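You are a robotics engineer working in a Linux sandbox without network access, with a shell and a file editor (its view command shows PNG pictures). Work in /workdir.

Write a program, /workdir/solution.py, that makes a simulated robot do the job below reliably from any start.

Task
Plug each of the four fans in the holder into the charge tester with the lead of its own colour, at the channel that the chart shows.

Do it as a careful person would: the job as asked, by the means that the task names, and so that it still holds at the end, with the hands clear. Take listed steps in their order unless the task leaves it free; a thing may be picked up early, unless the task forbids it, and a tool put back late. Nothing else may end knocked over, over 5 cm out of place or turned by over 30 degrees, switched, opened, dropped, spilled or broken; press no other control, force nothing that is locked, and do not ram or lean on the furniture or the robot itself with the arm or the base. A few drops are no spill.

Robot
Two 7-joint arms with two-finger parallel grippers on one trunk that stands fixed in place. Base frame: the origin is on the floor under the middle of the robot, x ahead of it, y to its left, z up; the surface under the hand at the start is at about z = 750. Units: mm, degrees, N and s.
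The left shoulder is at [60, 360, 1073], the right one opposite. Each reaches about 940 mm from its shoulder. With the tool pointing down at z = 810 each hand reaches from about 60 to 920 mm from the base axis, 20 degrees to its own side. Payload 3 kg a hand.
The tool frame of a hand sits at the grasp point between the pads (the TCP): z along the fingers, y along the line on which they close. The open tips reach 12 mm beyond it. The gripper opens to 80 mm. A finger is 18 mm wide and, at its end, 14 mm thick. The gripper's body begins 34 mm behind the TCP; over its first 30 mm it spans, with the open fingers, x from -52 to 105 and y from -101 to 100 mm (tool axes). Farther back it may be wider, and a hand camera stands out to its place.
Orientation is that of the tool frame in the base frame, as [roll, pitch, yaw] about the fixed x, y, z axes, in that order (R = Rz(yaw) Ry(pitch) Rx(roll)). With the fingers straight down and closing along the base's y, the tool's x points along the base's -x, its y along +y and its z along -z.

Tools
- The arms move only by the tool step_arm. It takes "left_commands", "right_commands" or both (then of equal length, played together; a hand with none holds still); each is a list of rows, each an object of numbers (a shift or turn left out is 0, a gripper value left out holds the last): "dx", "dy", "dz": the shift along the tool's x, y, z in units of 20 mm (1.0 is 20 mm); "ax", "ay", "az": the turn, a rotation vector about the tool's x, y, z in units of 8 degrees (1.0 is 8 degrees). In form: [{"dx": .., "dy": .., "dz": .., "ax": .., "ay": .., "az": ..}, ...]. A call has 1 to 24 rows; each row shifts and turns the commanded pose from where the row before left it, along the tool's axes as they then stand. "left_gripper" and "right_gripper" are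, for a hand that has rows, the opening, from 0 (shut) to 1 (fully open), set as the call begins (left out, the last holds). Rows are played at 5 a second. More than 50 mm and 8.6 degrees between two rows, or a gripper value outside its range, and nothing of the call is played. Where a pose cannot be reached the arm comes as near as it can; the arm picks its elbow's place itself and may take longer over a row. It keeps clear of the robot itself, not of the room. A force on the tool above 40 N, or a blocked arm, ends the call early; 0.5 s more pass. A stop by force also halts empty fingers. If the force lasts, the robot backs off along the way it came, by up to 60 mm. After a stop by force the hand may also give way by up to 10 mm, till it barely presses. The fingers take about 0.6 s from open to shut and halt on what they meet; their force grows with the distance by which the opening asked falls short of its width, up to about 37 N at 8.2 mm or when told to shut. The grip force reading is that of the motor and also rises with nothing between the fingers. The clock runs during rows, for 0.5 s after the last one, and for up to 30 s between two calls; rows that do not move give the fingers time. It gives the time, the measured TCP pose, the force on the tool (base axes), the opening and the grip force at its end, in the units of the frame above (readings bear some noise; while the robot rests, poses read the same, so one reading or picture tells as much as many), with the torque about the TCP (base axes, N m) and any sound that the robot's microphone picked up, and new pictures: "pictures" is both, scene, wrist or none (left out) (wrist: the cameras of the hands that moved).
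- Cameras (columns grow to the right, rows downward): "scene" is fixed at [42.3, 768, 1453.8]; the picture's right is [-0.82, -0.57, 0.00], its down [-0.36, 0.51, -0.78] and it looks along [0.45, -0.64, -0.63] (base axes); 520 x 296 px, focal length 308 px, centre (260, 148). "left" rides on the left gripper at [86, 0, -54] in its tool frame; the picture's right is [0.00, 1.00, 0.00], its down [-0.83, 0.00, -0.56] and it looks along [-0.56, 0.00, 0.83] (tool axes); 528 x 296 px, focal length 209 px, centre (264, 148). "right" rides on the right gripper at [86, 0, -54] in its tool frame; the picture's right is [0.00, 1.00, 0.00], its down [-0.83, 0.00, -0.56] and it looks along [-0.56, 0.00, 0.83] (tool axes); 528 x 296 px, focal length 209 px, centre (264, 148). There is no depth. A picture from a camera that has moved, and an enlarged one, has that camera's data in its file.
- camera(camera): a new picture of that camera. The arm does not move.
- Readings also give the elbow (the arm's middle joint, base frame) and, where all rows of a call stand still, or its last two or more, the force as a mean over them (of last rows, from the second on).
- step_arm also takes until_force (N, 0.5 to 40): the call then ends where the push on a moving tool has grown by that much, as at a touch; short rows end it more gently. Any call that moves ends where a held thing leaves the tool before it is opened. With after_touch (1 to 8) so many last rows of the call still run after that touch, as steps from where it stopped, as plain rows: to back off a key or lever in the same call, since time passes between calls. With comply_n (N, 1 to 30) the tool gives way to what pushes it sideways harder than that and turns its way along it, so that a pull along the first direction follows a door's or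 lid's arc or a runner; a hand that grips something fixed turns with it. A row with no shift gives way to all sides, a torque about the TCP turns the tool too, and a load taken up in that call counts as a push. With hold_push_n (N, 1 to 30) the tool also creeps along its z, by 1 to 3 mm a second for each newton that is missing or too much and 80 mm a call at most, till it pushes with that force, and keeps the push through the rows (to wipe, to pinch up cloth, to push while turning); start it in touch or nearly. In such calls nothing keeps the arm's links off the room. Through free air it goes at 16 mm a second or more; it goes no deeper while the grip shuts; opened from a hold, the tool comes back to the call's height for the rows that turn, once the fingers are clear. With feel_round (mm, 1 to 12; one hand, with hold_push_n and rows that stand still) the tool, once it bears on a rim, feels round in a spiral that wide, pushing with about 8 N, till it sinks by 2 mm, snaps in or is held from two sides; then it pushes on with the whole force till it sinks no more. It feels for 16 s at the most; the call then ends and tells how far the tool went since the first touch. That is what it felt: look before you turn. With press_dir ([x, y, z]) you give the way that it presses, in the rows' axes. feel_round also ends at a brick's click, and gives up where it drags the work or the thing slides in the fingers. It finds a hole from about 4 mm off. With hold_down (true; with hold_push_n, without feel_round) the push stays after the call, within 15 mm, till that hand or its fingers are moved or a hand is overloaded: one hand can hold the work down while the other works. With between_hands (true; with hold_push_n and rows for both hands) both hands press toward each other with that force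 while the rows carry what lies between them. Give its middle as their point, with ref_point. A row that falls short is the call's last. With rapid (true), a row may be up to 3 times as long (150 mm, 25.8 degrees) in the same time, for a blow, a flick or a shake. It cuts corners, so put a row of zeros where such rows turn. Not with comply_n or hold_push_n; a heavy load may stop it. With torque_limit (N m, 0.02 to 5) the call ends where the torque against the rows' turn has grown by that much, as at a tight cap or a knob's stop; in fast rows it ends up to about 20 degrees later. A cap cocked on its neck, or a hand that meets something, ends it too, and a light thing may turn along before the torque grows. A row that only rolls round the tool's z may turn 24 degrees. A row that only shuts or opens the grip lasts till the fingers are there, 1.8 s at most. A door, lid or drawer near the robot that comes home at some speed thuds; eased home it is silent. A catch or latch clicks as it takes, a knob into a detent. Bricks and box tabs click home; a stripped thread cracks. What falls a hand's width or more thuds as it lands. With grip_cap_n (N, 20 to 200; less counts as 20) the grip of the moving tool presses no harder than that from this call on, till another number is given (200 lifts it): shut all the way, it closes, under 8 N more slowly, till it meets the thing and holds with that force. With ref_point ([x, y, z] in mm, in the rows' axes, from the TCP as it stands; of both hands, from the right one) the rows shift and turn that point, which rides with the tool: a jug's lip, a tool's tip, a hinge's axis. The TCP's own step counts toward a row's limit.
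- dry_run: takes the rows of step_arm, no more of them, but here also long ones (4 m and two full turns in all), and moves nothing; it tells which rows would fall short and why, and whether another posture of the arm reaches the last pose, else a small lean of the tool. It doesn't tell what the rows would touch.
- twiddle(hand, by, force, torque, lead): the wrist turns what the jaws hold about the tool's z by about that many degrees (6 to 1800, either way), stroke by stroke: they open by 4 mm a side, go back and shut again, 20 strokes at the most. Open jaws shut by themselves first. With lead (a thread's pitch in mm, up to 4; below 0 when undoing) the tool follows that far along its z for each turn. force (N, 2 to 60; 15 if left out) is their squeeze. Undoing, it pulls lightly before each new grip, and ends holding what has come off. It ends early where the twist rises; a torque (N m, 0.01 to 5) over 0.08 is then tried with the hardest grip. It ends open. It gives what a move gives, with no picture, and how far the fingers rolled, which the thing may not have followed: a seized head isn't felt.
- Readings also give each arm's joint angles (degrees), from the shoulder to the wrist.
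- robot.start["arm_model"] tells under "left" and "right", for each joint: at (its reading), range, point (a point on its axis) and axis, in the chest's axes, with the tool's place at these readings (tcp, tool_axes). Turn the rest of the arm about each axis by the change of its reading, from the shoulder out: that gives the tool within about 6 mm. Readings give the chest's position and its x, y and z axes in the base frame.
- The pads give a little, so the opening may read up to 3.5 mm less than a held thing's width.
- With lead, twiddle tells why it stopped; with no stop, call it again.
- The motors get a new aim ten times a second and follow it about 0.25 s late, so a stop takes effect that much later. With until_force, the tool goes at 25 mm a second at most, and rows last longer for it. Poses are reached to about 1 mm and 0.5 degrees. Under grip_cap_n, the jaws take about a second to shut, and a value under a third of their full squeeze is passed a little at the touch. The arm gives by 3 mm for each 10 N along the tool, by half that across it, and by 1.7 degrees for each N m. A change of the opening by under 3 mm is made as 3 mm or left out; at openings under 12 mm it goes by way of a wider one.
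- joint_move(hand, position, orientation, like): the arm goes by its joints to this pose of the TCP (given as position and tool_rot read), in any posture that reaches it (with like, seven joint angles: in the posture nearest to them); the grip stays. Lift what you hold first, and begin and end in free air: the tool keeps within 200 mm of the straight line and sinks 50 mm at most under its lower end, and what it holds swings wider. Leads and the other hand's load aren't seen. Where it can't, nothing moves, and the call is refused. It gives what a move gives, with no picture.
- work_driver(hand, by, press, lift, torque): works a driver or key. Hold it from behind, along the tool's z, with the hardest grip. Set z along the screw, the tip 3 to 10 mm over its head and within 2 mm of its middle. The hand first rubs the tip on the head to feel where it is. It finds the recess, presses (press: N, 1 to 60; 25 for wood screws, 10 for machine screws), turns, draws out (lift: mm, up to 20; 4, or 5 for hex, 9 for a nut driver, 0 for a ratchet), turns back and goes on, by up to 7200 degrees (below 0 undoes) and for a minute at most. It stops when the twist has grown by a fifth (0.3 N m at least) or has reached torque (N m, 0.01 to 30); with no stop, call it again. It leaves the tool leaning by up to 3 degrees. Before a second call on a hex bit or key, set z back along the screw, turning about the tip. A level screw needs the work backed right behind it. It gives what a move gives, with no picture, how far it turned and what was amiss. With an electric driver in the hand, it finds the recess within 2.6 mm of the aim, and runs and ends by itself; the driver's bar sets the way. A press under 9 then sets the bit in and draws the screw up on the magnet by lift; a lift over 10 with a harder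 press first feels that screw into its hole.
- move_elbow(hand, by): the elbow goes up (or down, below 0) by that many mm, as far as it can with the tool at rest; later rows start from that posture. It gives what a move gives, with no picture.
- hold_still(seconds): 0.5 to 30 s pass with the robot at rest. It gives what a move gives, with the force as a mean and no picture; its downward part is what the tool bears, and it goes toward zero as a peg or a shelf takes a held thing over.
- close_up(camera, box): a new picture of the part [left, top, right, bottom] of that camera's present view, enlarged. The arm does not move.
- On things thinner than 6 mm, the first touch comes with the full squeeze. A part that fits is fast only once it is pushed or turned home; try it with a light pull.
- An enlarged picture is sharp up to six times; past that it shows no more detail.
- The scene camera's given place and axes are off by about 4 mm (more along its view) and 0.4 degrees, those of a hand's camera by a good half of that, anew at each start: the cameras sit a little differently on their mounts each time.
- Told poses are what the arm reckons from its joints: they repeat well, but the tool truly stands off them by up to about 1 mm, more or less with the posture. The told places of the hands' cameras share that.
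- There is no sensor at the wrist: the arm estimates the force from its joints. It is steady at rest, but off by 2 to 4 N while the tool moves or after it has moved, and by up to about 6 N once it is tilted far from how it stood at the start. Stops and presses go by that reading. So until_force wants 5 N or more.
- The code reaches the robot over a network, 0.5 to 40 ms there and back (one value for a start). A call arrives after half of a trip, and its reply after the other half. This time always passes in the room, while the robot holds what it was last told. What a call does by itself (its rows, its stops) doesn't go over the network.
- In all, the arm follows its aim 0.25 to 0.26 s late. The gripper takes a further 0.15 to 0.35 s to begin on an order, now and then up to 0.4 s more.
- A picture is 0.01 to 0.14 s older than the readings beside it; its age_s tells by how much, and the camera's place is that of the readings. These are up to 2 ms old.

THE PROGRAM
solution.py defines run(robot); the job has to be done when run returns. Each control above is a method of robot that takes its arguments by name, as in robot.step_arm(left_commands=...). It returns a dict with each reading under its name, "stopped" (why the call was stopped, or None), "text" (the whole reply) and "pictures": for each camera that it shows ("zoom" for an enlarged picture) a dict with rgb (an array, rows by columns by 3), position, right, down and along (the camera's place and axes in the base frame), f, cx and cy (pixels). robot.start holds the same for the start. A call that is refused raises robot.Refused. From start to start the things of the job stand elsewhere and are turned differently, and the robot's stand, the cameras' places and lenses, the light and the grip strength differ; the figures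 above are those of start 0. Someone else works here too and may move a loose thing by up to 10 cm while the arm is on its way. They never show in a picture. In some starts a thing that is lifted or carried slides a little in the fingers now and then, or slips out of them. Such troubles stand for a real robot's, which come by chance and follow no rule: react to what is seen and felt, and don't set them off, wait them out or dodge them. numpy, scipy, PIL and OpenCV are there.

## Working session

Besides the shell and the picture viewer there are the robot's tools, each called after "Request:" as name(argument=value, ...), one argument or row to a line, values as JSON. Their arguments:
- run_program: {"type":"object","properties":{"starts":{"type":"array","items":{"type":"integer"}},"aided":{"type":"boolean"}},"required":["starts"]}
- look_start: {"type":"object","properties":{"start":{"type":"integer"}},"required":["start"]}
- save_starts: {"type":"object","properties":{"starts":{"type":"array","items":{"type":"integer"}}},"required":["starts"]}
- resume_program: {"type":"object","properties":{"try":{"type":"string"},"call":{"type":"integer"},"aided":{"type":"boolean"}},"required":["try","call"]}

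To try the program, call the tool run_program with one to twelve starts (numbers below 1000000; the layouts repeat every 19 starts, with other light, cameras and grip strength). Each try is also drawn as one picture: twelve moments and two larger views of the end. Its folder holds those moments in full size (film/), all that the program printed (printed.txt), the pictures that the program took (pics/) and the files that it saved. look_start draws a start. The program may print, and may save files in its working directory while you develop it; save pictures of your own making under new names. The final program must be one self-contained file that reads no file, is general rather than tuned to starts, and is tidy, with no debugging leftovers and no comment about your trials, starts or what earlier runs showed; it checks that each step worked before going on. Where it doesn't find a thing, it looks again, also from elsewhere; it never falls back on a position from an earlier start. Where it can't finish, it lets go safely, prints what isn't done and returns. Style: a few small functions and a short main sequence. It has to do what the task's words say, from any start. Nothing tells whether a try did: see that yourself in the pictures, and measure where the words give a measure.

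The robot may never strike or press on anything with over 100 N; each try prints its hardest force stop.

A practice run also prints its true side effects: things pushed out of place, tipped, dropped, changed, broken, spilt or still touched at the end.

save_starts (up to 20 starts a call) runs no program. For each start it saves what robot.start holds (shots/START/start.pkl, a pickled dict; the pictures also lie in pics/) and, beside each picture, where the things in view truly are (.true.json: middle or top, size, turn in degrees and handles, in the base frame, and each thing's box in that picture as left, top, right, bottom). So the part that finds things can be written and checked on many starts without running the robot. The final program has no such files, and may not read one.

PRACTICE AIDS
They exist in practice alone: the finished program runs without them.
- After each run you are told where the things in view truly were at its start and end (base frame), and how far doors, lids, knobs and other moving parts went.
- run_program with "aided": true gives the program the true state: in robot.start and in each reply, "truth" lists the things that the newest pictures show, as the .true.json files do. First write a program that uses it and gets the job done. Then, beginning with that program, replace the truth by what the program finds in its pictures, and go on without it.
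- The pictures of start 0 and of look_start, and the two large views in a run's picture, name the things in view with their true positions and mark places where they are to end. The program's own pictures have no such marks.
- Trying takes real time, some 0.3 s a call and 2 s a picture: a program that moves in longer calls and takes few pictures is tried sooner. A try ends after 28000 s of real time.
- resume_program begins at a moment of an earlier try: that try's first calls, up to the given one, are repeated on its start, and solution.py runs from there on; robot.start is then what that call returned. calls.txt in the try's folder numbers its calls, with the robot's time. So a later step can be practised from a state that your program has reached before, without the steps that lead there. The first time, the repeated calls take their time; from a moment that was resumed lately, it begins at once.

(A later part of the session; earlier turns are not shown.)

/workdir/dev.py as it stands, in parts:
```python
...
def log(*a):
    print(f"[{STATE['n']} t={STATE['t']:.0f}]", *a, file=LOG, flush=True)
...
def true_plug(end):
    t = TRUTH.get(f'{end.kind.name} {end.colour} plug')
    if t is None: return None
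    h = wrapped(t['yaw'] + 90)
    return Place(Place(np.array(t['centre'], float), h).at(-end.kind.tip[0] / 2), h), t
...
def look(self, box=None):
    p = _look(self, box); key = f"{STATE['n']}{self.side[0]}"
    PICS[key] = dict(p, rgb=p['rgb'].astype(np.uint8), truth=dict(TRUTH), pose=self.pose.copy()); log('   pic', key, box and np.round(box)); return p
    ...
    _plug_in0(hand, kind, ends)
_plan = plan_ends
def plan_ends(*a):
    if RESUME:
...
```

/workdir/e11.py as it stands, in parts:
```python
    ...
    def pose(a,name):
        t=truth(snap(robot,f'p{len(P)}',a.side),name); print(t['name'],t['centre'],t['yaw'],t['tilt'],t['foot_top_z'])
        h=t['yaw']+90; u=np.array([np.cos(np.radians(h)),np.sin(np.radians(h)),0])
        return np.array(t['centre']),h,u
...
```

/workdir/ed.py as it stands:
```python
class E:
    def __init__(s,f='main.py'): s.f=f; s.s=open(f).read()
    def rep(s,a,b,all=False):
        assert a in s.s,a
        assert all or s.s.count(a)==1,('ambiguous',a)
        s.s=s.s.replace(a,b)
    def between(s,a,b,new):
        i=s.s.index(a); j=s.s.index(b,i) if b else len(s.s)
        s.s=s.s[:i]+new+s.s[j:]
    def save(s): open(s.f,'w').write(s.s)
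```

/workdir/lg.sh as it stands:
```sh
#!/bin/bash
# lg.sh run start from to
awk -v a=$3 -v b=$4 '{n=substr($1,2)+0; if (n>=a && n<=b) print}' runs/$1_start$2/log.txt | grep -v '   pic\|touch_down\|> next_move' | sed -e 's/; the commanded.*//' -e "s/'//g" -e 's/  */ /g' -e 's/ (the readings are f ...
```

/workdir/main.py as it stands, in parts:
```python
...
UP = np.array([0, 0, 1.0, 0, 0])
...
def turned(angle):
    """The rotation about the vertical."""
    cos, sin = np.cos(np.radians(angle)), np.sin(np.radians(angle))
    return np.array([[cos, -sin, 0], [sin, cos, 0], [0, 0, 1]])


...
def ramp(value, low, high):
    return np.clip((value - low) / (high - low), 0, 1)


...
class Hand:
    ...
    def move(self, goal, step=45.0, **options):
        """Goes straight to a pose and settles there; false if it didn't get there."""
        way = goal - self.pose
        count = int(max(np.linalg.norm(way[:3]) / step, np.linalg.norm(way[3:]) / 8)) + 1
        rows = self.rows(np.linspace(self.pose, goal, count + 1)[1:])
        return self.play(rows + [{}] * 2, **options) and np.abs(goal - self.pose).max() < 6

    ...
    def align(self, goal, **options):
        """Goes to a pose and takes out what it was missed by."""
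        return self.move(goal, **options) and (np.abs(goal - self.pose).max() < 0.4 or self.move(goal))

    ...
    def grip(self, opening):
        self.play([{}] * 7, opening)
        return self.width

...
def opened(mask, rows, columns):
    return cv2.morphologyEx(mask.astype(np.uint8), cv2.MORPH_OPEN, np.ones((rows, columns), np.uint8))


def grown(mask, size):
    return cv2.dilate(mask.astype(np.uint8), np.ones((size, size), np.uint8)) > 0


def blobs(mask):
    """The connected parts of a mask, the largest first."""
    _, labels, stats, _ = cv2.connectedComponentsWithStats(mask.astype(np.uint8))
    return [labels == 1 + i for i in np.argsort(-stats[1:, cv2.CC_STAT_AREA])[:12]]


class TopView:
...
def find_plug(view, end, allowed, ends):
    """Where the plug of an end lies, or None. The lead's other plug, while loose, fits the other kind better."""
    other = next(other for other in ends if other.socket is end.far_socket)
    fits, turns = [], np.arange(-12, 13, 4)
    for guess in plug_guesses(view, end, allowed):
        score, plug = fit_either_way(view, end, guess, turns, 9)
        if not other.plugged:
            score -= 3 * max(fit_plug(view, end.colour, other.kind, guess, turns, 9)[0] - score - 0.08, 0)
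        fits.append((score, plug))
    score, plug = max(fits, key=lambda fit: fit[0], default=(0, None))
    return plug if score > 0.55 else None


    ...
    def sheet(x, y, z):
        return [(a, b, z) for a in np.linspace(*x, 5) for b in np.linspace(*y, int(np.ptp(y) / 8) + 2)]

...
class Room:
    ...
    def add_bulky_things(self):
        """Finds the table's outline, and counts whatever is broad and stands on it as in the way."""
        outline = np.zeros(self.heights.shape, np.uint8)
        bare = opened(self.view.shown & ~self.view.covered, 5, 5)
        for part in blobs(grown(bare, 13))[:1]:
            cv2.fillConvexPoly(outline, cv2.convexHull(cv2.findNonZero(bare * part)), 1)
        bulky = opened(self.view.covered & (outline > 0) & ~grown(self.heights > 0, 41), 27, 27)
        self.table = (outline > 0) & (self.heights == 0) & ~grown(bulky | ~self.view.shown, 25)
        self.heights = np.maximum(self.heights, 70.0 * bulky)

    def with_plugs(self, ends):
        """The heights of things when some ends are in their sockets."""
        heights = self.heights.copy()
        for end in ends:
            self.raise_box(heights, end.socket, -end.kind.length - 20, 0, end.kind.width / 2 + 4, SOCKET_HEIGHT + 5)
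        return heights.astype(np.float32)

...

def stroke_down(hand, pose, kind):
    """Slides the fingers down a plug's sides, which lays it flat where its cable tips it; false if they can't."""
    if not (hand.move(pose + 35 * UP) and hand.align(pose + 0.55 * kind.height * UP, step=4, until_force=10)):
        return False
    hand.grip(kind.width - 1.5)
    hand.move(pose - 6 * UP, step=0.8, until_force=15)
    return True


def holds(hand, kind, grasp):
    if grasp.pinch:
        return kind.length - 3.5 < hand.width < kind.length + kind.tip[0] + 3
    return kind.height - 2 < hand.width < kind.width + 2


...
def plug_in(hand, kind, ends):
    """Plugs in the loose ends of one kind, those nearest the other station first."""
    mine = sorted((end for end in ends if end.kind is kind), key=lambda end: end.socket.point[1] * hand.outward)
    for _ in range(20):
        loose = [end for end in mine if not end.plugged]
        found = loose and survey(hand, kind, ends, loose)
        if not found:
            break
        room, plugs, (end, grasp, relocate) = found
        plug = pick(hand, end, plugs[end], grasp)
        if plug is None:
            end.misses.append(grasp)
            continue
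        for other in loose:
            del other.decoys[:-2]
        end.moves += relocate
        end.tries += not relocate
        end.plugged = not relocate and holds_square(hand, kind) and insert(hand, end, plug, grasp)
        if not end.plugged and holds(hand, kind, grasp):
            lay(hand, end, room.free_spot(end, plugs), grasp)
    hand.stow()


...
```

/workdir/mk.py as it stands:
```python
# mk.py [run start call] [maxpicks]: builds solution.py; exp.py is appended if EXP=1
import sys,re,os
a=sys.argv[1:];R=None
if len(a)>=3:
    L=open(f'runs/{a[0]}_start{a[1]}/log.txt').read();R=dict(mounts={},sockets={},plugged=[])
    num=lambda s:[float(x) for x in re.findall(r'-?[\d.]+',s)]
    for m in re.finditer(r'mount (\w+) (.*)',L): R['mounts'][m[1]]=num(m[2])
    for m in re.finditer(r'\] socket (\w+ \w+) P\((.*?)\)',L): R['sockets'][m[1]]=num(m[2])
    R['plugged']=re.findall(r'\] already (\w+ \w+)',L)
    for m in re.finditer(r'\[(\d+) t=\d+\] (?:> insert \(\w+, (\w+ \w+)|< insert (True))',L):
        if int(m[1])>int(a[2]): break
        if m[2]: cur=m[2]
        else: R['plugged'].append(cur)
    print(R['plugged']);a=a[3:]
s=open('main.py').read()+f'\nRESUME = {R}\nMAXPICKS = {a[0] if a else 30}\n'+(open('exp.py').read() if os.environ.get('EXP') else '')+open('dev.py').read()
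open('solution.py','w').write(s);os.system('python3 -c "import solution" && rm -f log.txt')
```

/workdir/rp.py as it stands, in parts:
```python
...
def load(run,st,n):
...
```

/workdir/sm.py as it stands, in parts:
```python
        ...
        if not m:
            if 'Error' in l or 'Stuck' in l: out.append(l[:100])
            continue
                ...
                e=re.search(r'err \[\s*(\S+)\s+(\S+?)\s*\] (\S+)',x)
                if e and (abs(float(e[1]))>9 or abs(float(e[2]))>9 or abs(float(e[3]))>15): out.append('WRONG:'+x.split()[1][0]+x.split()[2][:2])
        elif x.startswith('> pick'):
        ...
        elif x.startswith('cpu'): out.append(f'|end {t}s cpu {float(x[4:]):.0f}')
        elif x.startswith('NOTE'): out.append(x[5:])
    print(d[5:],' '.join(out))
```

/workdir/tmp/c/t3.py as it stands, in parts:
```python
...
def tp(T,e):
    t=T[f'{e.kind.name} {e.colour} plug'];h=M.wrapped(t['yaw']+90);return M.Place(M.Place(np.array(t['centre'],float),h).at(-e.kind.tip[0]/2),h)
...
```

```bash
cd /workdir && python3 rp.py 022:4:45 022:10:420 022:10:488; ls runs | tail -3; python3 sm.py 023
```

```text
022:4:45 white (array([428., 308.]), np.int64(94)) (array([428.2, 307.8]), 93.0) 0.98
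022:4:45 pink (array([284., 377.]), np.int64(94)) (array([284.1, 376.8]), 92.0) 0.97
022:4:45 purple (array([444., 381.]), np.int64(98)) (array([444.4, 380.8]), 97.0) 0.96
022:4:45 black (array([231., 281.]), np.int64(86)) (array([262.9, 304.8]), 88.0) 0.83
022:10:420 white (array([ 424., -140.]), np.int64(-86)) (array([ 423.6, -140.5]), -85.0) 0.97
022:10:420 pink (array([ 333., -239.]), np.int64(-98)) (array([ 333.5, -238.5]), -97.0) 0.97
022:10:420 purple (array([ 377., -241.]), np.int64(-94)) (array([ 376.3, -241.5]), -94.0) 0.97
022:10:420 black (array([408., 106.]), np.int64(-266)) (array([ 489.8, -188.1]), -61.0) 0.82
022:10:488 white (array([ 390., -144.]), np.int64(-90)) (array([ 390. , -144.5]), -90.0) 0.98
022:10:488 pink (array([ 333., -239.]), np.int64(-98)) (array([ 333.5, -239.5]), -97.0) 0.98
022:10:488 black (array([404.,  82.]), np.int64(-101)) (array([ 497.4, -199.9]), 140.0) 0.57
022_start14
022_start4
023_start1
023_start1 |6 swh(402,321,127)S0 FAILff >(382,368) |47 swh(383,359,90)S0 OKf     if STATE.get('picks', 0) >= MAXPICKS: raise RuntimeError('dev abort') RuntimeError: dev abort |end 405s cpu 5
```

View /workdir/tmp/s.png

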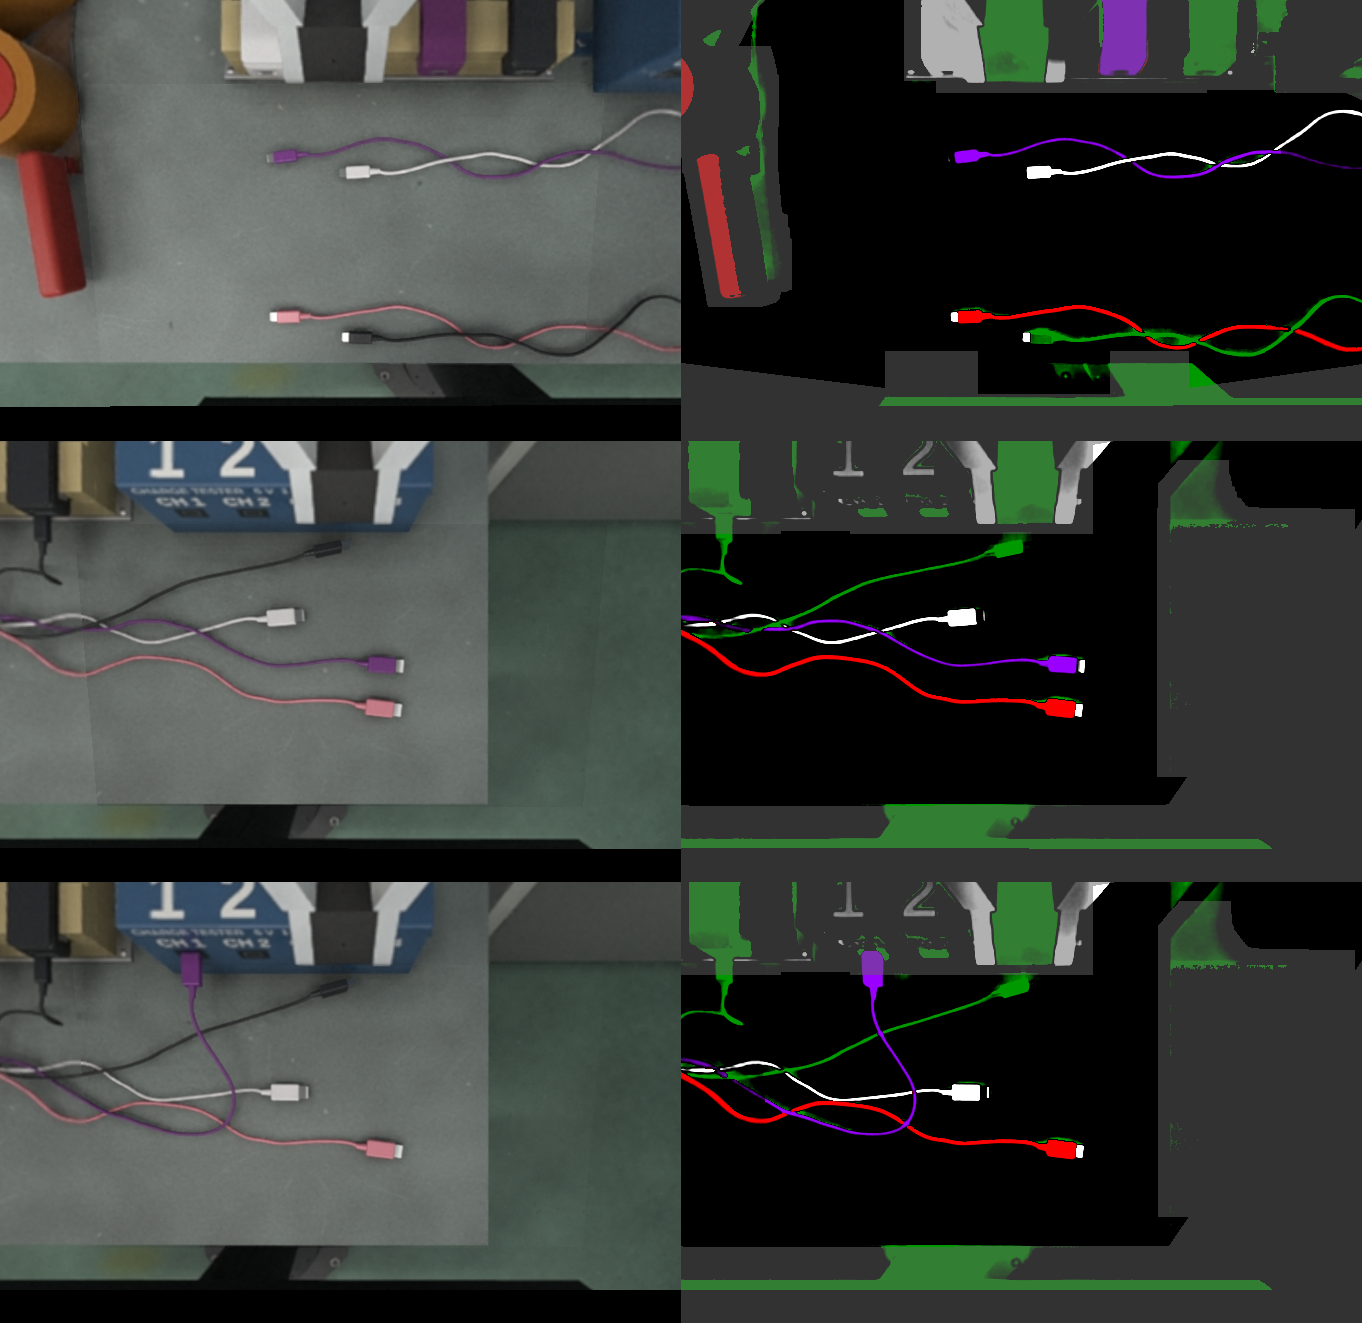

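```bash
cd /workdir && ./lg.sh 023 1 4 27 | sed 's/q \[[^]]*\]//' | cut -c1-150; ./lg.sh 023 1 44 68 | sed 's/q \[[^]]*\]//' | cut -c1-150
```

```text
[4 t=238] find small white at [402.3 321. 754. ] h 127 err [1.4 0.8] 3.0 z [747.0, 767.0] tilt 64
[6 t=238] < next_move (small white, Grasp(pinch=False, turn=0, tilt=0), False)
[6 t=238] > pick (left, small white, P([402.3 321. 754. ] 127), Grasp(pinch=False, turn=0, tilt=0)) 
[7 t=243] . s l 19 [403.1 321. 821.9] [180. 0. -53.] w 20.0 F [-0.5 -2.1 0.2]  {left_gripper: 0.24375} 
[8 t=243] fit 0.84 at [402.8 320. 753.8] h 121 err [0.3 1. ] -3.0 z [747.0, 767.0] tilt 64
[9 t=245] . s l 3 [403.8 318.7 797. ] [-180. -0. -59.] w 20.0 F [-1.3 -1.7 1.8]  
[10 t=247] . s l 10 [403.3 317.9 766. ] [-180. -0. -59.] w 20.0 F [-0.3 -1.8 0.8]  {until_force: 10} 
[11 t=248] . s l 3 [404. 319.3 766.1] [180. 0. -59.] w 20.0 F [ 0.5 -1.7 0.6]  
[12 t=251] . s l 7 [404. 319.2 766.1] [180. 0. -59.] w 11.9 F [ 0.4 -2. 0.6]  {left_gripper: 0.125} 
[13 t=254] . s l 15 [404.9 318.6 762.4] [-180. -0. -59.] w 11.9 F [ 0.3 -1.1 0.2]  {until_force: 15} SR 12: F changed by as much as was asked
[14 t=256] . s l 7 [404.2 318.7 762.5] [-180. -0. -59.] w 11.3 F [ 0.3 -1.5 0.1]  {left_gripper: 0.0} 
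[14 t=256] < pick P([402.8 320. 753.8] 121)
[14 t=256] > insert (left, small white, P([402.8 320. 753.8] 121), Grasp(pinch=False, turn=0, tilt=0)) 
[15 t=258] . s l 5 [404.1 319. 801.7] [-180. -0. -59.] w 11.3 F [-0.3 -0.8 -0.8]  
[16 t=262] . s l 18 [434.9 340.2 835.5] [-180. -0. -180.] w 11.3 F [-2.3 -0.9 1. ]  
[17 t=263] . s l 4 [460.5 339.9 825.3] [-180. 0. -180.] w 11.3 F [-0.4 -0.8 0.2]  
[18 t=265] . s l 5 [469.5 340.5 805.2] [ 180. 0. -180.] w 11.3 F [-1. 0. 0.2]  
[19 t=266] . s l 6 [485. 339.6 805.1] [-180. 0. 180.] w 11.3 F [-0.7 0.2 1.2]  {until_force: 12} 
[20 t=267] . s l 3 [485.4 340.6 805.4] [-180. 0. -180.] w 11.3 F [-0.8 -0.2 0.9]  
[21 t=270] . s l 17 [492.5 340. 806.8] [ 180. -0. -180.] w 11.3 F [-3. 0.1 3.3]  {until_force: 15} SR 12: F changed by as much as was asked
[22 t=287] . s l 3 [494.4 339.6 808.2] [-180. -1. -178.] w 11.3 F [-7.7 3.2 -0.4]  {hold_push_n: 24, feel_round: 4} 
[23 t=289] . s l 8 [494.9 339.7 807.7] [-180. -2. -179.] w 11.3 F [-23.9 0. 1.7]  {hold_push_n: 24} 
[24 t=291] . s l 7 [483. 338.4 809.5] [-180. -1. -179.] w 11.3 F [-0.7 -1. 0.6]  
[25 t=293] . s l 4 [469.9 340.3 804.9] [ 180. -0. -180.] w 11.3 F [-0.9 -0.7 -0.8]  
[26 t=294] . s l 6 [485.1 339.1 805.4] [-180. 0. 180.] w 11.3 F [-1.7 0.2 0.6]  {until_force: 12} 
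[27 t=295] . s l 3 [484.5 340.5 805.3] [-180. 0. -180.] w 11.3 F [-0.7 -1.1 1.5]  
[45 t=341] find small white at [383.3 359. 754. ] h 90 err [0.3 1.7] -1.0 z [749.0, 763.0] tilt 85
[47 t=341] < next_move (small white, Grasp(pinch=False, turn=0, tilt=0), False)
[47 t=341] > pick (left, small white, P([383.3 359. 754. ] 90), Grasp(pinch=False, turn=0, tilt=0)) 
[48 t=345] . s l 14 [382.8 357.2 822.2] [180. 0. -90.] w 20.0 F [-0.8 0. 1.3]  {left_gripper: 0.24375} 
[49 t=345] fit 0.97 at [384.3 360.5 753.8] h 88 err [1.8 0.7] -3.0 z [749.0, 763.0] tilt 85
[50 t=347] . s l 3 [384. 358.2 796.8] [-180. -0. -92.] w 20.0 F [-0.2 -0.9 0.5]  
[51 t=350] . s l 10 [384.8 359. 765.7] [180. -0. -92.] w 20.0 F [-0.7 -0.4 0.4]  {until_force: 10} 
[52 t=351] . s l 3 [384.6 358.9 766.8] [180. 0. -92.] w 20.0 F [-0.1 -0.7 0.2]  
[53 t=353] . s l 7 [384.6 358.9 766.8] [180. 0. -92.] w 12.8 F [-0.2 -0.7 -0.1]  {left_gripper: 0.125} 
[54 t=355] . s l 16 [384.3 358.8 762.6] [-180. 0. -92.] w 11.9 F [-1.7 -0.6 1.2]  {until_force: 15} SR 9: F changed by as much as was asked
[55 t=357] . s l 7 [384.3 358.6 762.6] [-180. 0. -92.] w 11.3 F [-1.5 -0.7 1.3]  {left_gripper: 0.0} 
[55 t=357] < pick P([384.3 360.5 753.8] 88)
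[55 t=357] > insert (left, small white, P([384.3 360.5 753.8] 88), Grasp(pinch=False, turn=0, tilt=0)) 
[56 t=359] . s l 5 [384.5 359. 801.8] [180. -0. -92.] w 11.3 F [-0.7 0.1 0.9]  
[57 t=362] . s l 13 [434.9 340.2 836.7] [ 180. -0. -180.] w 11.3 F [-1. -0.6 -0.2]  
[58 t=363] . s l 4 [460.2 339.7 824.7] [-180. 0. 180.] w 11.3 F [-1.7 0.3 0. ]  
[59 t=365] . s l 5 [469.7 339.9 804.9] [-180. 0. 180.] w 11.3 F [-1.1 -0.2 -0.3]  
[60 t=367] . s l 6 [484.8 340.8 805.4] [ 180. -0. -180.] w 11.3 F [-0.9 0.6 1.1]  {until_force: 12} 
[61 t=368] . s l 3 [484.4 339.7 805.6] [ 180. -0. -180.] w 11.3 F [-0.7 0.2 0.9]  
[62 t=371] . s l 18 [492.2 339.6 804.9] [-180. -0. 180.] w 11.3 F [-2.1 -0.8 -0.5]  {until_force: 15} SR 13: F changed by as much as was asked
[63 t=388] . s l 3 [495.3 339.8 811.8] [-178. -1. -179.] w 11.0 F [-9.1 6.4 -3.4]  {hold_push_n: 24, feel_round: 4} 
[64 t=390] . s l 8 [499.1 339.4 811.8] [-178. -1. -179.] w 11.0 F [-24.2 4.3 0. ]  {hold_push_n: 24} [heard: snap]
[64 t=390] HEARD [heard: snap]
[65 t=393] . s l 7 [498.8 339.5 811.4] [-178. -1. -179.] w 20.0 F [-1.3 0.1 0.4]  {left_gripper: 0.24375} 
[66 t=395] . s l 6 [494.5 336.7 859. ] [-180. -0. -179.] w 20.0 F [-0.9 -0.9 -0.4]  
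[66 t=395] < insert True
[67 t=399] . j l 0 [ 480.1 479.9 1100.4] [ 180. 0. -180.] w 20.0 F [-0.8 -1.3 0.4]  {hand: left, position: [480, 480, 1100], orientation: [180.0, 0.0,
[67 t=399] < plug_in None
[67 t=399] > plug_in (right, wide, (small white, wide white, small pink, wide pink, small purple, wide purple, small black, wide black)) 
[68 t=403] . j r 0 [ 427.1 -150.5 1001.3] [-180. -28. 180.] w 80.0 F [-1.9 -0.4 1.3]  {hand: right, position: [427.1, -150.55, 1001.5], orientation: [
```

```bash
cd /workdir && grep -B1 "< pick P" runs/022_start1/log.txt | grep -o "w [0-9.]*" | tr '\n' ' '; python3 - <<'E'
from ed import E
e=E()
e.between("def stroke_down(","def holds(",'''def stroke_down(hand, pose, kind):
    """Slides the fingers down a plug's sides, from as high as they find it, so that it lies flat between them
    even where its cable tips it. False if something is in their way."""
    hand.move(pose + 35 * UP)
    for height in (kind.height + 1.5, 0.55 * kind.height):
        if not hand.align(pose + height * UP, step=4, until_force=10):
            return False
        if hand.grip(kind.width - 1.5) > kind.width - 0.6 or height < kind.height:
            hand.move(pose - 6 * UP, step=0.8, until_force=18)
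            return True
        hand.grip(kind.width + 8)


''')
e.rep("""        bare = opened(self.view.shown & ~self.view.covered, 5, 5)
""","""        unlike = self.view.covered | ~self.view.shown
        floor = cv2.morphologyEx(opened(unlike, 23, 23), cv2.MORPH_CLOSE, np.ones((1, 121), np.uint8))
        bare = opened(~unlike & (floor == 0), 5, 5)
""")
e.rep("""        fits.append((score, plug))
""","""        fits.append((score - 0.25 * ramp(np.linalg.norm(plug.point - end.far_socket.point), 280, 160), plug))
""")
e.rep("    for _ in range(20):\n        loose","    for _ in range(28):\n        loose")
e.save()
e=E('dev.py')
e.rep("_plan = plan_ends\n",'''def in_hand(hand, end, grasp):
    if not TRUTH: return
    hand.look([176, 170, 352, 268]); tp = true_plug(end)
    if tp:
        t = tp[1]; log('INHAND', 'rel', (np.array(t['centre']) - hand.pose[:3]) @ turned(end.socket.heading), 'yaw', t['yaw'], 'tilt', t['tilt'], 'h', t['foot_top_z'][1] - t['foot_top_z'][0], 'hand tilt %.0f' % hand.pose[4], 'w', hand.width)
_carry = carry
def carry(hand, end, home):
    r = _carry(hand, end, home); in_hand(hand, end, None); return r
_plan = plan_ends
''')
e.save()
E
python3 rp.py 022:4:45 022:10:420 022:10:488 | grep black;  python3 mk.py 022 1 163 1
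```

```text
w 11.0 w 11.3 w 29.6 w 22.9 w 11.0 w 11.6 w 11.6 w 11.6 w 11.6 022:4:45 black (array([231., 281.]), np.int64(86)) (array([262.9, 304.8]), 88.0) 0.83
022:10:420 black (array([ 493., -187.]), np.int64(-75)) (array([ 489.8, -188.1]), -61.0) 0.82
022:10:488 black (array([ 496., -193.]), np.int64(-64)) (array([ 497.4, -199.9]), 140.0) 0.57
['small black', 'small pink', 'small purple']
```

Request:
resume_program(
  try="022_start1",
  call=163,
  aided=true,
)

```text
start 1: the program ran to its end; ended at 285 s after 34 calls; force stops 1, the hardest at 40 N; side effects: none; picture: runs/024_start1/film.png
truly, at the start (base frame, mm): white lead middle [454.0, 154.0, 752.0]; small white plug middle [504.0, 411.0, 754.0], turned -11.0 degrees; wide white plug middle [403.0, -106.0, 754.0], turned 170.0 degrees; pink lead middle [324.0, 8.0, 754.0]; small pink plug middle [309.0, 271.0, 754.0], turned 3.0 degrees; wide pink plug middle [336.0, -258.0, 754.0], turned 178.0 degrees; purple lead middle [452.0, 55.0, 753.0]; small purple plug middle [484.0, 314.0, 754.0], turned -5.0 degrees; wide purple plug middle [421.0, -208.0, 754.0], turned 173.0 degrees; black lead middle [328.0, 12.0, 752.0]; small black plug middle [350.0, 274.0, 754.0], turned -6.0 degrees; wide black plug middle [300.0, -254.0, 754.0], turned 175.0 degrees; white test fan middle [598.0, 340.0, 804.0], turned -180.0 degrees; pink test fan middle [598.0, 264.0, 804.0], turned -180.0 degrees; purple test fan middle [598.0, 188.0, 804.0], turned -180.0 degrees; black test fan middle [598.0, 112.0, 804.0], turned -180.0 degrees
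truly, at the end (base frame, mm): white lead middle [425.0, 133.0, 772.0]; small white plug middle [499.0, 340.0, 797.0], turned -87.0 degrees; wide white plug middle [410.0, -121.0, 754.0], turned 160.0 degrees; pink lead middle [367.0, 66.0, 764.0]; small pink plug middle [502.0, 264.0, 796.0], turned -89.0 degrees; wide pink plug middle [327.0, -193.0, 755.0], turned -176.0 degrees; purple lead middle [424.0, 43.0, 761.0]; small purple plug middle [502.0, 189.0, 797.0], turned -91.0 degrees; wide purple plug middle [421.0, -202.0, 754.0], turned 166.0 degrees; black lead middle [344.0, -17.0, 759.0]; small black plug middle [500.0, 112.0, 796.0], turned -90.0 degrees; wide black plug middle [300.0, -255.0, 754.0], turned 174.0 degrees; red tape gun middle [459.0, 574.0, 779.0], turned 10.0 degrees; white test fan middle [597.0, 340.0, 804.0], turned 180.0 degrees; black test fan middle [597.0, 112.0, 804.0], turned -180.0 degrees; pink test fan middle [598.0, 264.0, 804.0], turned -180.0 degrees
dev abort
```

```bash
cd /workdir && ./lg.sh 024 1 9 30 | sed 's/q \[[^]]*\]//' | cut -c1-150
```

```text
[9 t=245] . s l 3 [404.1 318. 796.7] [180. -0. -58.] w 20.0 F [-0.1 -1.2 0.7]  
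[10 t=247] . s l 9 [403.6 318.6 771.4] [180. -0. -58.] w 20.0 F [-0.3 -0.7 0.3]  {until_force: 10} 
[11 t=249] . s l 7 [403.6 318.6 771.4] [180. -0. -58.] w 11.9 F [-0.5 -0.8 0.4]  {left_gripper: 0.125} 
[12 t=253] . s l 20 [403.8 317.9 762.5] [-180. 0. -58.] w 11.9 F [-0.6 -0.6 0.4]  {until_force: 18} SR 14: F passed its limit at 40 N
[13 t=255] . s l 7 [404.2 317.8 762.4] [-180. 0. -58.] w 11.3 F [-1.3 -0.8 0.5]  {left_gripper: 0.0} 
[13 t=255] < pick P([402.8 320. 753.8] 122)
[13 t=255] > insert (left, small white, P([402.8 320. 753.8] 122), Grasp(pinch=False, turn=0, tilt=0)) 
[14 t=257] . s l 5 [403.8 318.3 801.9] [-180. 0. -58.] w 11.3 F [-0.3 -0.5 -1.2]  
[15 t=261] . s l 18 [434.8 339.8 835.8] [ 180. 0. -180.] w 11.3 F [-0.3 -0.9 0.7]  
[16 t=262] . s l 4 [460. 340. 825.3] [180. 0. 180.] w 11.3 F [-1.2 -0.5 1.5]  
[17 t=262] INHAND rel [ 5. 0. -7.3] yaw -90.0 tilt 84 h 11.0 hand tilt -0 w 11.3
[18 t=264] . s l 5 [469.5 340.1 805.1] [180. 0. 180.] w 11.3 F [-2.1 0.2 1.1]  
[19 t=265] . s l 6 [485.3 340.1 804.9] [180. 0. 180.] w 11.3 F [-1.2 -0.7 0.3]  {until_force: 12} 
[20 t=269] . s l 17 [494.7 340.4 805.7] [-179. -0. 180.] w 11.3 F [0.8 0.1 0.9]  {until_force: 15} SR 14: F changed by as much as was asked
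[20 t=269] HEARD [heard: snap]
[21 t=271] . s l 7 [494.3 340.1 805.5] [-180. 0. -180.] w 19.4 F [-1. 0.6 1.4]  {left_gripper: 0.24375} 
[22 t=273] . s l 6 [481.5 340.4 850.1] [-180. 0. -180.] w 19.4 F [-0.6 -0.2 0.1]  
[22 t=273] < insert True
[23 t=277] . j l 0 [ 480. 480.3 1100. ] [-180. 0. 180.] w 19.4 F [-1.4 -0.1 0.7]  {hand: left, position: [480, 480, 1100], orientation: [180.0, 0.0, 1
[23 t=277] < plug_in None
[23 t=277] > plug_in (right, wide, (small white, wide white, small pink, wide pink, small purple, wide purple, small black, wide black)) 
[24 t=280] . j r 0 [ 426.9 -150.7 1002.1] [180. -28. 180.] w 80.0 F [-1.2 0.5 -0.4]  {hand: right, position: [427.1, -150.55, 1001.5], orientation: [1
[25 t=282] . s r 3 [ 426.7 -150.5 1000.7] [180. -28. 180.] w 0.0 F [-1.2 0.8 0.6]  {right_gripper: 0.0} 
[26 t=283] . s r 3 [ 428.1 -150. 1001.8] [-180. -28. 180.] w 0.0 F [-0.3 -0.4 0.8]  
[28 t=283] find wide purple at [ 420.1 -197.6 754. ] h -105 err [ 0.4 -1.9] -1.0 z [750.0, 759.0] tilt 90
[28 t=283] find wide white at [ 409.1 -117.6 754. ] h -109 err [ 1.6 -2. ] 1.0 z [750.0, 759.0] tilt 90
[28 t=283] find wide black at [ 300.1 -251.6 754. ] h -94 err [ 1.1 -0.3] 2.0 z [750.0, 759.0] tilt 90
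[28 t=283] find wide pink at [ 323.1 -189.6 754. ] h -86 err [ 0.8 -3.6] 0.0 z [750.0, 759.0] tilt 90
```

```bash
cd /workdir && cat > t9.py <<'E'
from rp import *
ims=[]
for a in sys.argv[1:]:
    r,st,n=a.split(':');room,mine,T,pics=load(r,st,int(n));v=room.view
    unlike=v.covered|~v.shown
    floor=cv2.morphologyEx(M.opened(unlike,23,23),cv2.MORPH_CLOSE,np.ones((1,121),np.uint8))
    ims.append((np.dstack([unlike,floor,room.table])*200).astype(np.uint8)[::-1,::-1])
sheet(ims,2)
E
python3 t9.py 022:4:45 022:4:374 022:14:106 022:1:167
```

```text
(no output)
```

View /workdir/tmp/s.png

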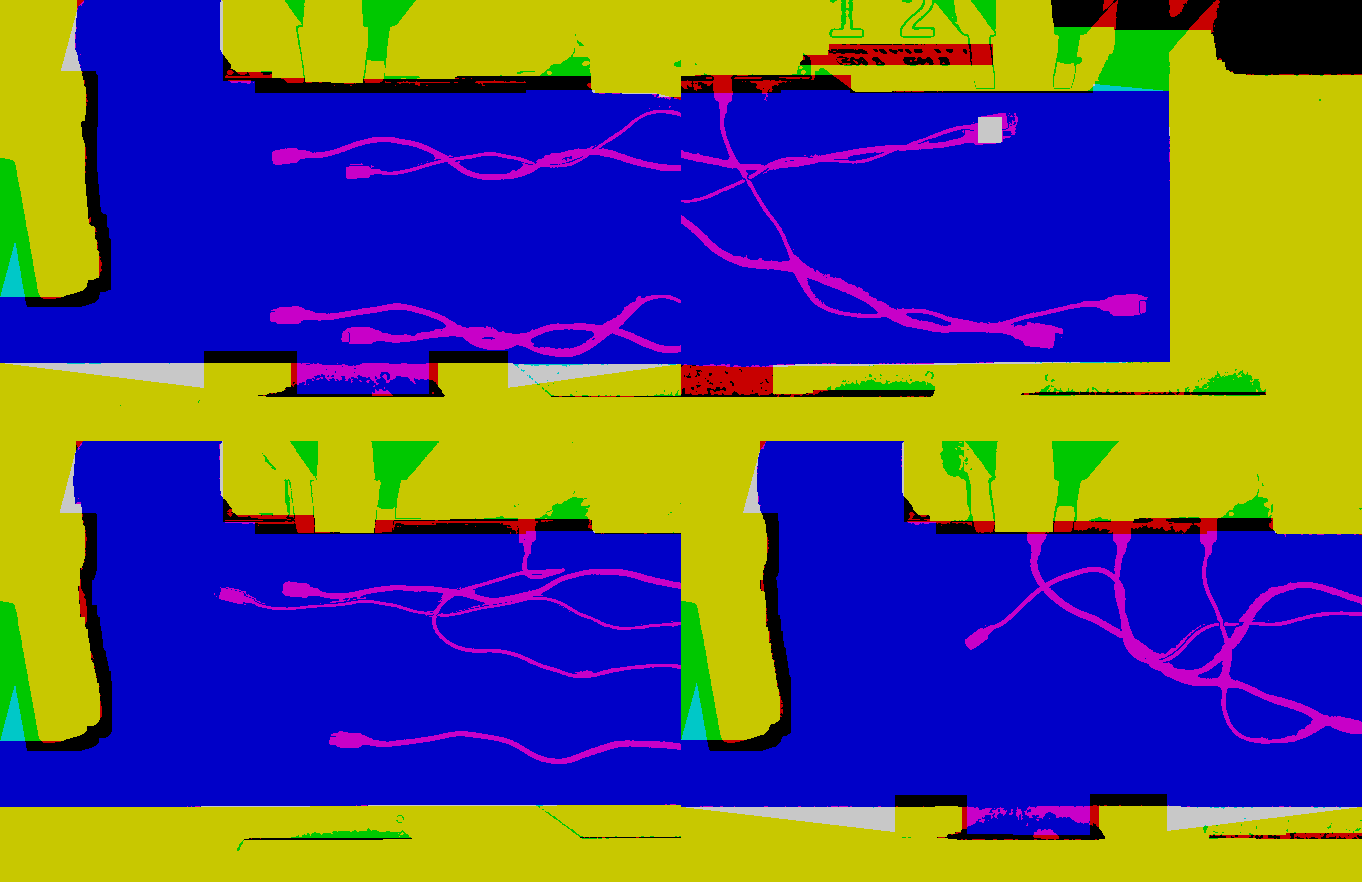

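```bash
cd /workdir && python3 - <<'E'
from ed import E
e=E()
e.between("    def add_bulky_things(","    def with_plugs(",'''    def add_bulky_things(self):
        """Finds the table's outline, and counts whatever is broad and stands on it as in the way."""
        unlike = self.view.covered | ~self.view.shown
        broad = sum((part for part in blobs(opened(unlike, 23, 23)) if part.sum() > 2500), np.zeros_like(unlike))
        beyond = cv2.morphologyEx(broad.astype(np.uint8), cv2.MORPH_CLOSE, np.ones((1, 241), np.uint8))
        bare, outline = opened(~unlike & (beyond == 0), 5, 5), np.zeros_like(beyond)
        for part in blobs(grown(bare, 13))[:1]:
            cv2.fillConvexPoly(outline, cv2.convexHull(cv2.findNonZero(bare * part)), 1)
        upright = cv2.dilate(outline, np.ones((121, 1), np.uint8), anchor=(0, 120)) > 0
        bulky = opened(broad & self.view.shown & upright & ~grown(self.heights > 0, 41), 23, 23)
        self.table = upright & (self.heights == 0) & ~grown(bulky, 25)
        self.heights = np.maximum(self.heights, 70.0 * bulky)

''')
e.save()
E
cat > t9.py <<'E'
from rp import *
ims=[]
for a in sys.argv[1:]:
    r,st,n=a.split(':');room,mine,T,pics=load(r,st,int(n));v=room.view
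    ims.append(cv2.resize((np.dstack([v.covered|~v.shown,room.heights/90,room.table])*200).astype(np.uint8)[::-1,::-1],None,fx=.6,fy=.6,interpolation=cv2.INTER_AREA))
sheet(ims,3)
E
python3 t9.py 022:4:45 022:4:374 022:14:106 022:1:167 022:10:395 022:10:390 022:14:43 022:10:550 022:10:546
```

```text
(no output)
```

View /workdir/tmp/s.png

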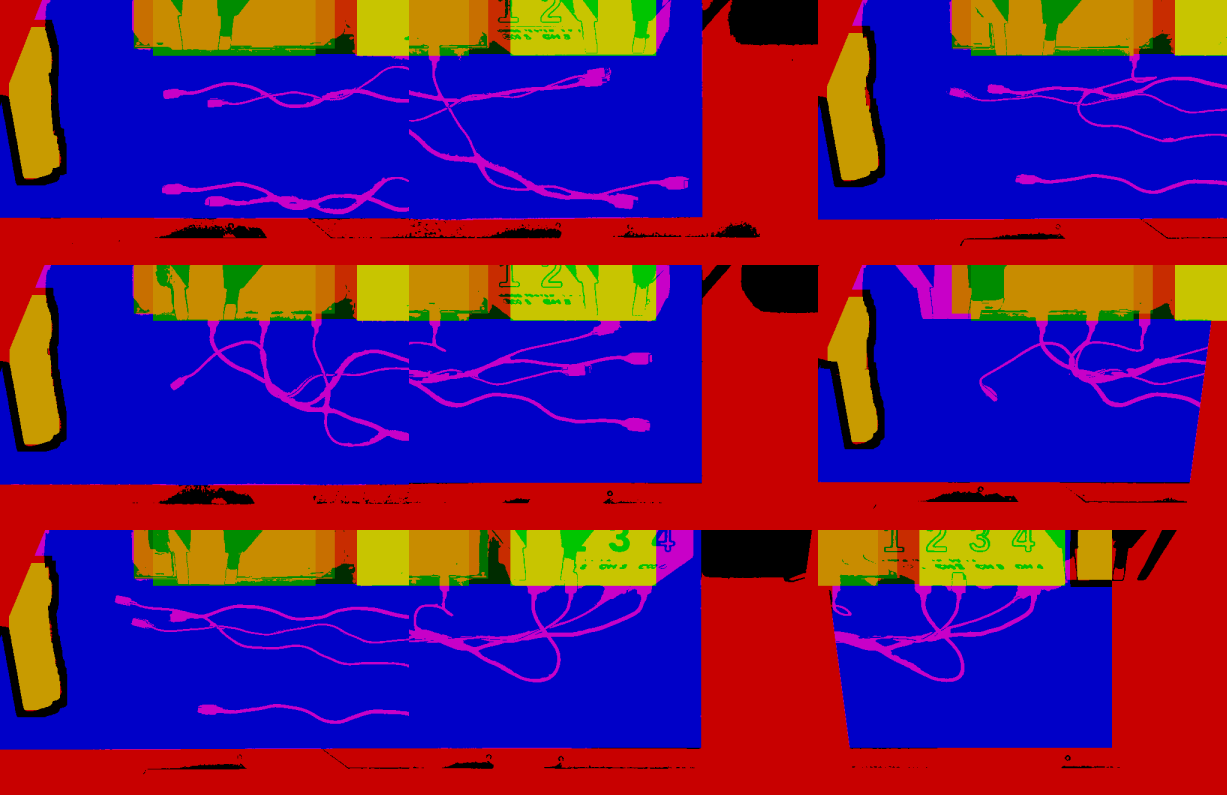

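```bash
cd /workdir && python3 - <<'E'
from ed import E
e=E('sm.py')
e.rep("        elif x.startswith('NOTE')","""        elif x.startswith('> topple'): out.append('TOPPLE')
        elif x.startswith('< press_home'): out.append('ph' if 'True' in x else 'PH-NONE')
        elif x.startswith('INHAND'):
            k=re.search(r'tilt (\\d+) h (\\S+)',x)
            if abs(int(k[1])-90)>3: out.append('pitch'+k[1])
        elif x.startswith('NOTE')""")
e.rep("if 'Error' in l or 'Stuck' in l: out.append(l[:100])","if l[:1]!=' ' and ('Error' in l or 'Stuck' in l): out.append(l[:100])")
e.rep("if e and (abs(float(e[1]))>9 or abs(float(e[2]))>9 or abs(float(e[3]))>15)","if e and (abs(float(e[1]))>12 or abs(float(e[2]))>9)")
e.save()
E
python3 mk.py
```

```text
(no output)
```

Request:
run_program(
  starts=[0,4,10,7],
  aided=true,
)

```text
start 0: the program ran to its end; ended at 776 s after 497 calls; force stops 1, the hardest at 40 N; side effects: none; picture: runs/025_start0/film.png
truly, at the start (base frame, mm): white lead middle [447.0, 53.0, 753.0]; small white plug middle [405.0, 312.0, 754.0], turned 8.0 degrees; wide white plug middle [495.0, -208.0, 754.0], turned -170.0 degrees; pink lead middle [401.0, 237.0, 753.0]; small pink plug middle [394.0, 496.0, 754.0], turned -2.0 degrees; wide pink plug middle [391.0, -25.0, 755.0], turned 171.0 degrees; purple lead middle [449.0, 110.0, 752.0]; small purple plug middle [459.0, 374.0, 754.0], turned -2.0 degrees; wide purple plug middle [438.0, -157.0, 754.0], turned 178.0 degrees; black lead middle [381.0, 115.0, 752.0]; small black plug middle [372.0, 376.0, 754.0], turned 3.0 degrees; wide black plug middle [384.0, -150.0, 754.0], turned -178.0 degrees; white test fan middle [598.0, 390.0, 804.0], turned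 -180.0 degrees; pink test fan middle [598.0, 314.0, 804.0], turned -180.0 degrees; purple test fan middle [598.0, 238.0, 804.0], turned -180.0 degrees; black test fan middle [598.0, 162.0, 804.0], turned -180.0 degrees
truly, at the end (base frame, mm): white lead middle [427.0, 181.0, 769.0]; small white plug middle [502.0, 390.0, 796.0], turned -90.0 degrees; wide white plug middle [501.0, -23.0, 796.0], turned -90.0 degrees; pink lead middle [431.0, 98.0, 775.0]; small pink plug middle [502.0, 313.0, 796.0], turned -89.0 degrees; wide pink plug middle [501.0, -131.0, 797.0], turned -90.0 degrees; purple lead middle [422.0, 157.0, 772.0]; small purple plug middle [502.0, 238.0, 796.0], turned -90.0 degrees; wide purple plug middle [501.0, 31.0, 797.0], turned -90.0 degrees; black lead middle [404.0, 69.0, 771.0]; small black plug middle [502.0, 162.0, 797.0], turned -90.0 degrees; wide black plug middle [501.0, -77.0, 797.0], turned -90.0 degrees; white test fan middle [598.0, 391.0, 804.0], turned -180.0 degrees; red tape gun middle [459.0, 624.0, 779.0], turned 10.0 degrees; pink test fan middle [598.0, 314.0, 804.0], turned -180.0 degrees; purple test fan middle [598.0, 238.0, 804.0], turned -180.0 degrees

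start 4: the program ran to its end; ended at 883 s after 587 calls; force stops 1, the hardest at 40 N; side effects: none; picture: runs/025_start4/film.png
truly, at the start (base frame, mm): white lead middle [464.0, 54.0, 752.0]; small white plug middle [428.0, 311.0, 754.0], turned 3.0 degrees; wide white plug middle [509.0, -206.0, 754.0], turned -170.0 degrees; pink lead middle [270.0, 121.0, 752.0]; small pink plug middle [284.0, 380.0, 754.0], turned 2.0 degrees; wide pink plug middle [264.0, -144.0, 754.0], turned 178.0 degrees; purple lead middle [444.0, 127.0, 753.0]; small purple plug middle [444.0, 384.0, 754.0], turned 7.0 degrees; wide purple plug middle [455.0, -135.0, 754.0], turned -177.0 degrees; black lead middle [274.0, 52.0, 753.0]; small black plug middle [263.0, 308.0, 754.0], turned -2.0 degrees; wide black plug middle [293.0, -207.0, 754.0], turned -178.0 degrees; pink test fan middle [598.0, 314.0, 804.0], turned -180.0 degrees; white test fan middle [598.0, 390.0, 804.0], turned -180.0 degrees; purple test fan middle [598.0, 238.0, 804.0], turned -180.0 degrees; black test fan middle [598.0, 162.0, 804.0], turned -180.0 degrees
truly, at the end (base frame, mm): white lead middle [418.0, 185.0, 775.0]; small white plug middle [502.0, 391.0, 796.0], turned -90.0 degrees; wide white plug middle [500.0, -23.0, 797.0], turned -90.0 degrees; pink lead middle [433.0, 93.0, 788.0]; small pink plug middle [502.0, 314.0, 796.0], turned -90.0 degrees; wide pink plug middle [501.0, -131.0, 797.0], turned -90.0 degrees; purple lead middle [384.0, 130.0, 767.0]; small purple plug middle [502.0, 238.0, 796.0], turned -90.0 degrees; wide purple plug middle [501.0, 31.0, 797.0], turned -90.0 degrees; black lead middle [372.0, 48.0, 768.0]; small black plug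 middle [502.0, 162.0, 796.0], turned -90.0 degrees; wide black plug middle [501.0, -77.0, 797.0], turned -90.0 degrees; white test fan middle [598.0, 390.0, 804.0], turned 180.0 degrees; red tape gun middle [459.0, 624.0, 779.0], turned 10.0 degrees; pink test fan middle [598.0, 314.0, 804.0], turned -180.0 degrees; purple test fan middle [598.0, 238.0, 804.0], turned -180.0 degrees

start 10: the program ran to its end; ended at 1059 s after 622 calls; force stops 0; side effects: none; picture: runs/025_start10/film.png
truly, at the start (base frame, mm): white lead middle [444.0, 71.0, 752.0]; small white plug middle [485.0, 327.0, 754.0], turned -9.0 degrees; wide white plug middle [423.0, -191.0, 754.0], turned 173.0 degrees; pink lead middle [327.0, 4.0, 752.0]; wide pink plug middle [334.0, -263.0, 754.0], turned -178.0 degrees; purple lead middle [446.0, -3.0, 754.0]; small purple plug middle [467.0, 256.0, 754.0], turned -8.0 degrees; wide purple plug middle [445.0, -267.0, 754.0], turned 179.0 degrees; black lead middle [452.0, 56.0, 756.0]; small black plug middle [444.0, 315.0, 754.0], turned -1.0 degrees; wide black plug middle [484.0, -207.0, 754.0], turned -175.0 degrees; pink test fan middle [598.0, 214.0, 804.0], turned -180.0 degrees; purple test fan middle [598.0, 138.0, 804.0], turned -180.0 degrees; white test fan middle [598.0, 290.0, 804.0], turned -180.0 degrees; black test fan middle [598.0, 62.0, 804.0], turned -180.0 degrees; red tape gun middle [459.0, 524.0, 779.0], turned 10.0 degrees
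truly, at the end (base frame, mm): white lead middle [424.0, 82.0, 767.0]; small white plug middle [502.0, 290.0, 796.0], turned -90.0 degrees; wide white plug middle [501.0, -123.0, 797.0], turned -90.0 degrees; pink lead middle [430.0, -2.0, 778.0]; small pink plug middle [502.0, 213.0, 796.0], turned -89.0 degrees; wide pink plug middle [501.0, -231.0, 797.0], turned -90.0 degrees; purple lead middle [398.0, 7.0, 769.0]; small purple plug middle [502.0, 137.0, 797.0], turned -90.0 degrees; wide purple plug middle [501.0, -69.0, 797.0], turned -90.0 degrees; black lead middle [435.0, 9.0, 765.0]; small black plug middle [502.0, 62.0, 797.0], turned -90.0 degrees; wide black plug middle [496.0, -205.0, 754.0], turned -150.0 degrees; red tape gun middle [459.0, 524.0, 779.0], turned 10.0 degrees; white test fan middle [598.0, 290.0, 804.0], turned -180.0 degrees; shipping label middle [680.0, 670.0, 825.0], turned -90.0 degrees; pink test fan middle [598.0, 214.0, 804.0], turned -180.0 degrees
Not done: the wide black plug is not in its socket.

start 7: the program ran to its end; ended at 882 s after 564 calls; force stops 2, the hardest at 40 N; side effects: none; picture: runs/025_start7/film.png
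truly, at the start (base frame, mm): white lead middle [444.0, 71.0, 752.0]; small white plug middle [431.0, 332.0, 754.0], turned 2.0 degrees; wide white plug middle [456.0, -192.0, 754.0], turned -177.0 degrees; pink lead middle [325.0, 60.0, 752.0]; wide pink plug middle [376.0, -203.0, 754.0], turned -169.0 degrees; purple lead middle [436.0, 132.0, 753.0]; small purple plug middle [458.0, 393.0, 754.0], turned -2.0 degrees; wide purple plug middle [434.0, -131.0, 754.0], turned -170.0 degrees; black lead middle [360.0, 167.0, 752.0]; small black plug middle [367.0, 429.0, 754.0], turned -2.0 degrees; wide black plug middle [373.0, -97.0, 754.0], turned -167.0 degrees; pink test fan middle [598.0, 314.0, 804.0], turned -180.0 degrees; white test fan middle [598.0, 390.0, 804.0], turned -180.0 degrees; purple test fan middle [598.0, 238.0, 804.0], turned -180.0 degrees; black test fan middle [598.0, 162.0, 804.0], turned -180.0 degrees; wiring chart middle [811.0, 104.0, 883.0], turned -91.0 degrees
truly, at the end (base frame, mm): white lead middle [429.0, 175.0, 778.0]; small white plug middle [502.0, 390.0, 796.0], turned -90.0 degrees; wide white plug middle [500.0, -23.0, 797.0], turned -90.0 degrees; pink lead middle [431.0, 96.0, 787.0]; small pink plug middle [502.0, 314.0, 796.0], turned -90.0 degrees; wide pink plug middle [501.0, -131.0, 797.0], turned -90.0 degrees; purple lead middle [379.0, 153.0, 766.0]; small purple plug middle [502.0, 238.0, 796.0], turned -90.0 degrees; wide purple plug middle [500.0, 31.0, 797.0], turned -90.0 degrees; black lead middle [376.0, 61.0, 769.0]; small black plug middle [502.0, 162.0, 796.0], turned -90.0 degrees; wide black plug middle [501.0, -77.0, 797.0], turned -90.0 degrees; white test fan middle [598.0, 390.0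, 804.0], turned -180.0 degrees; red tape gun middle [459.0, 624.0, 779.0], turned 10.0 degrees; pink test fan middle [598.0, 314.0, 804.0], turned -180.0 degrees; purple test fan middle [598.0, 238.0, 804.0], turned -180.0 degrees
```

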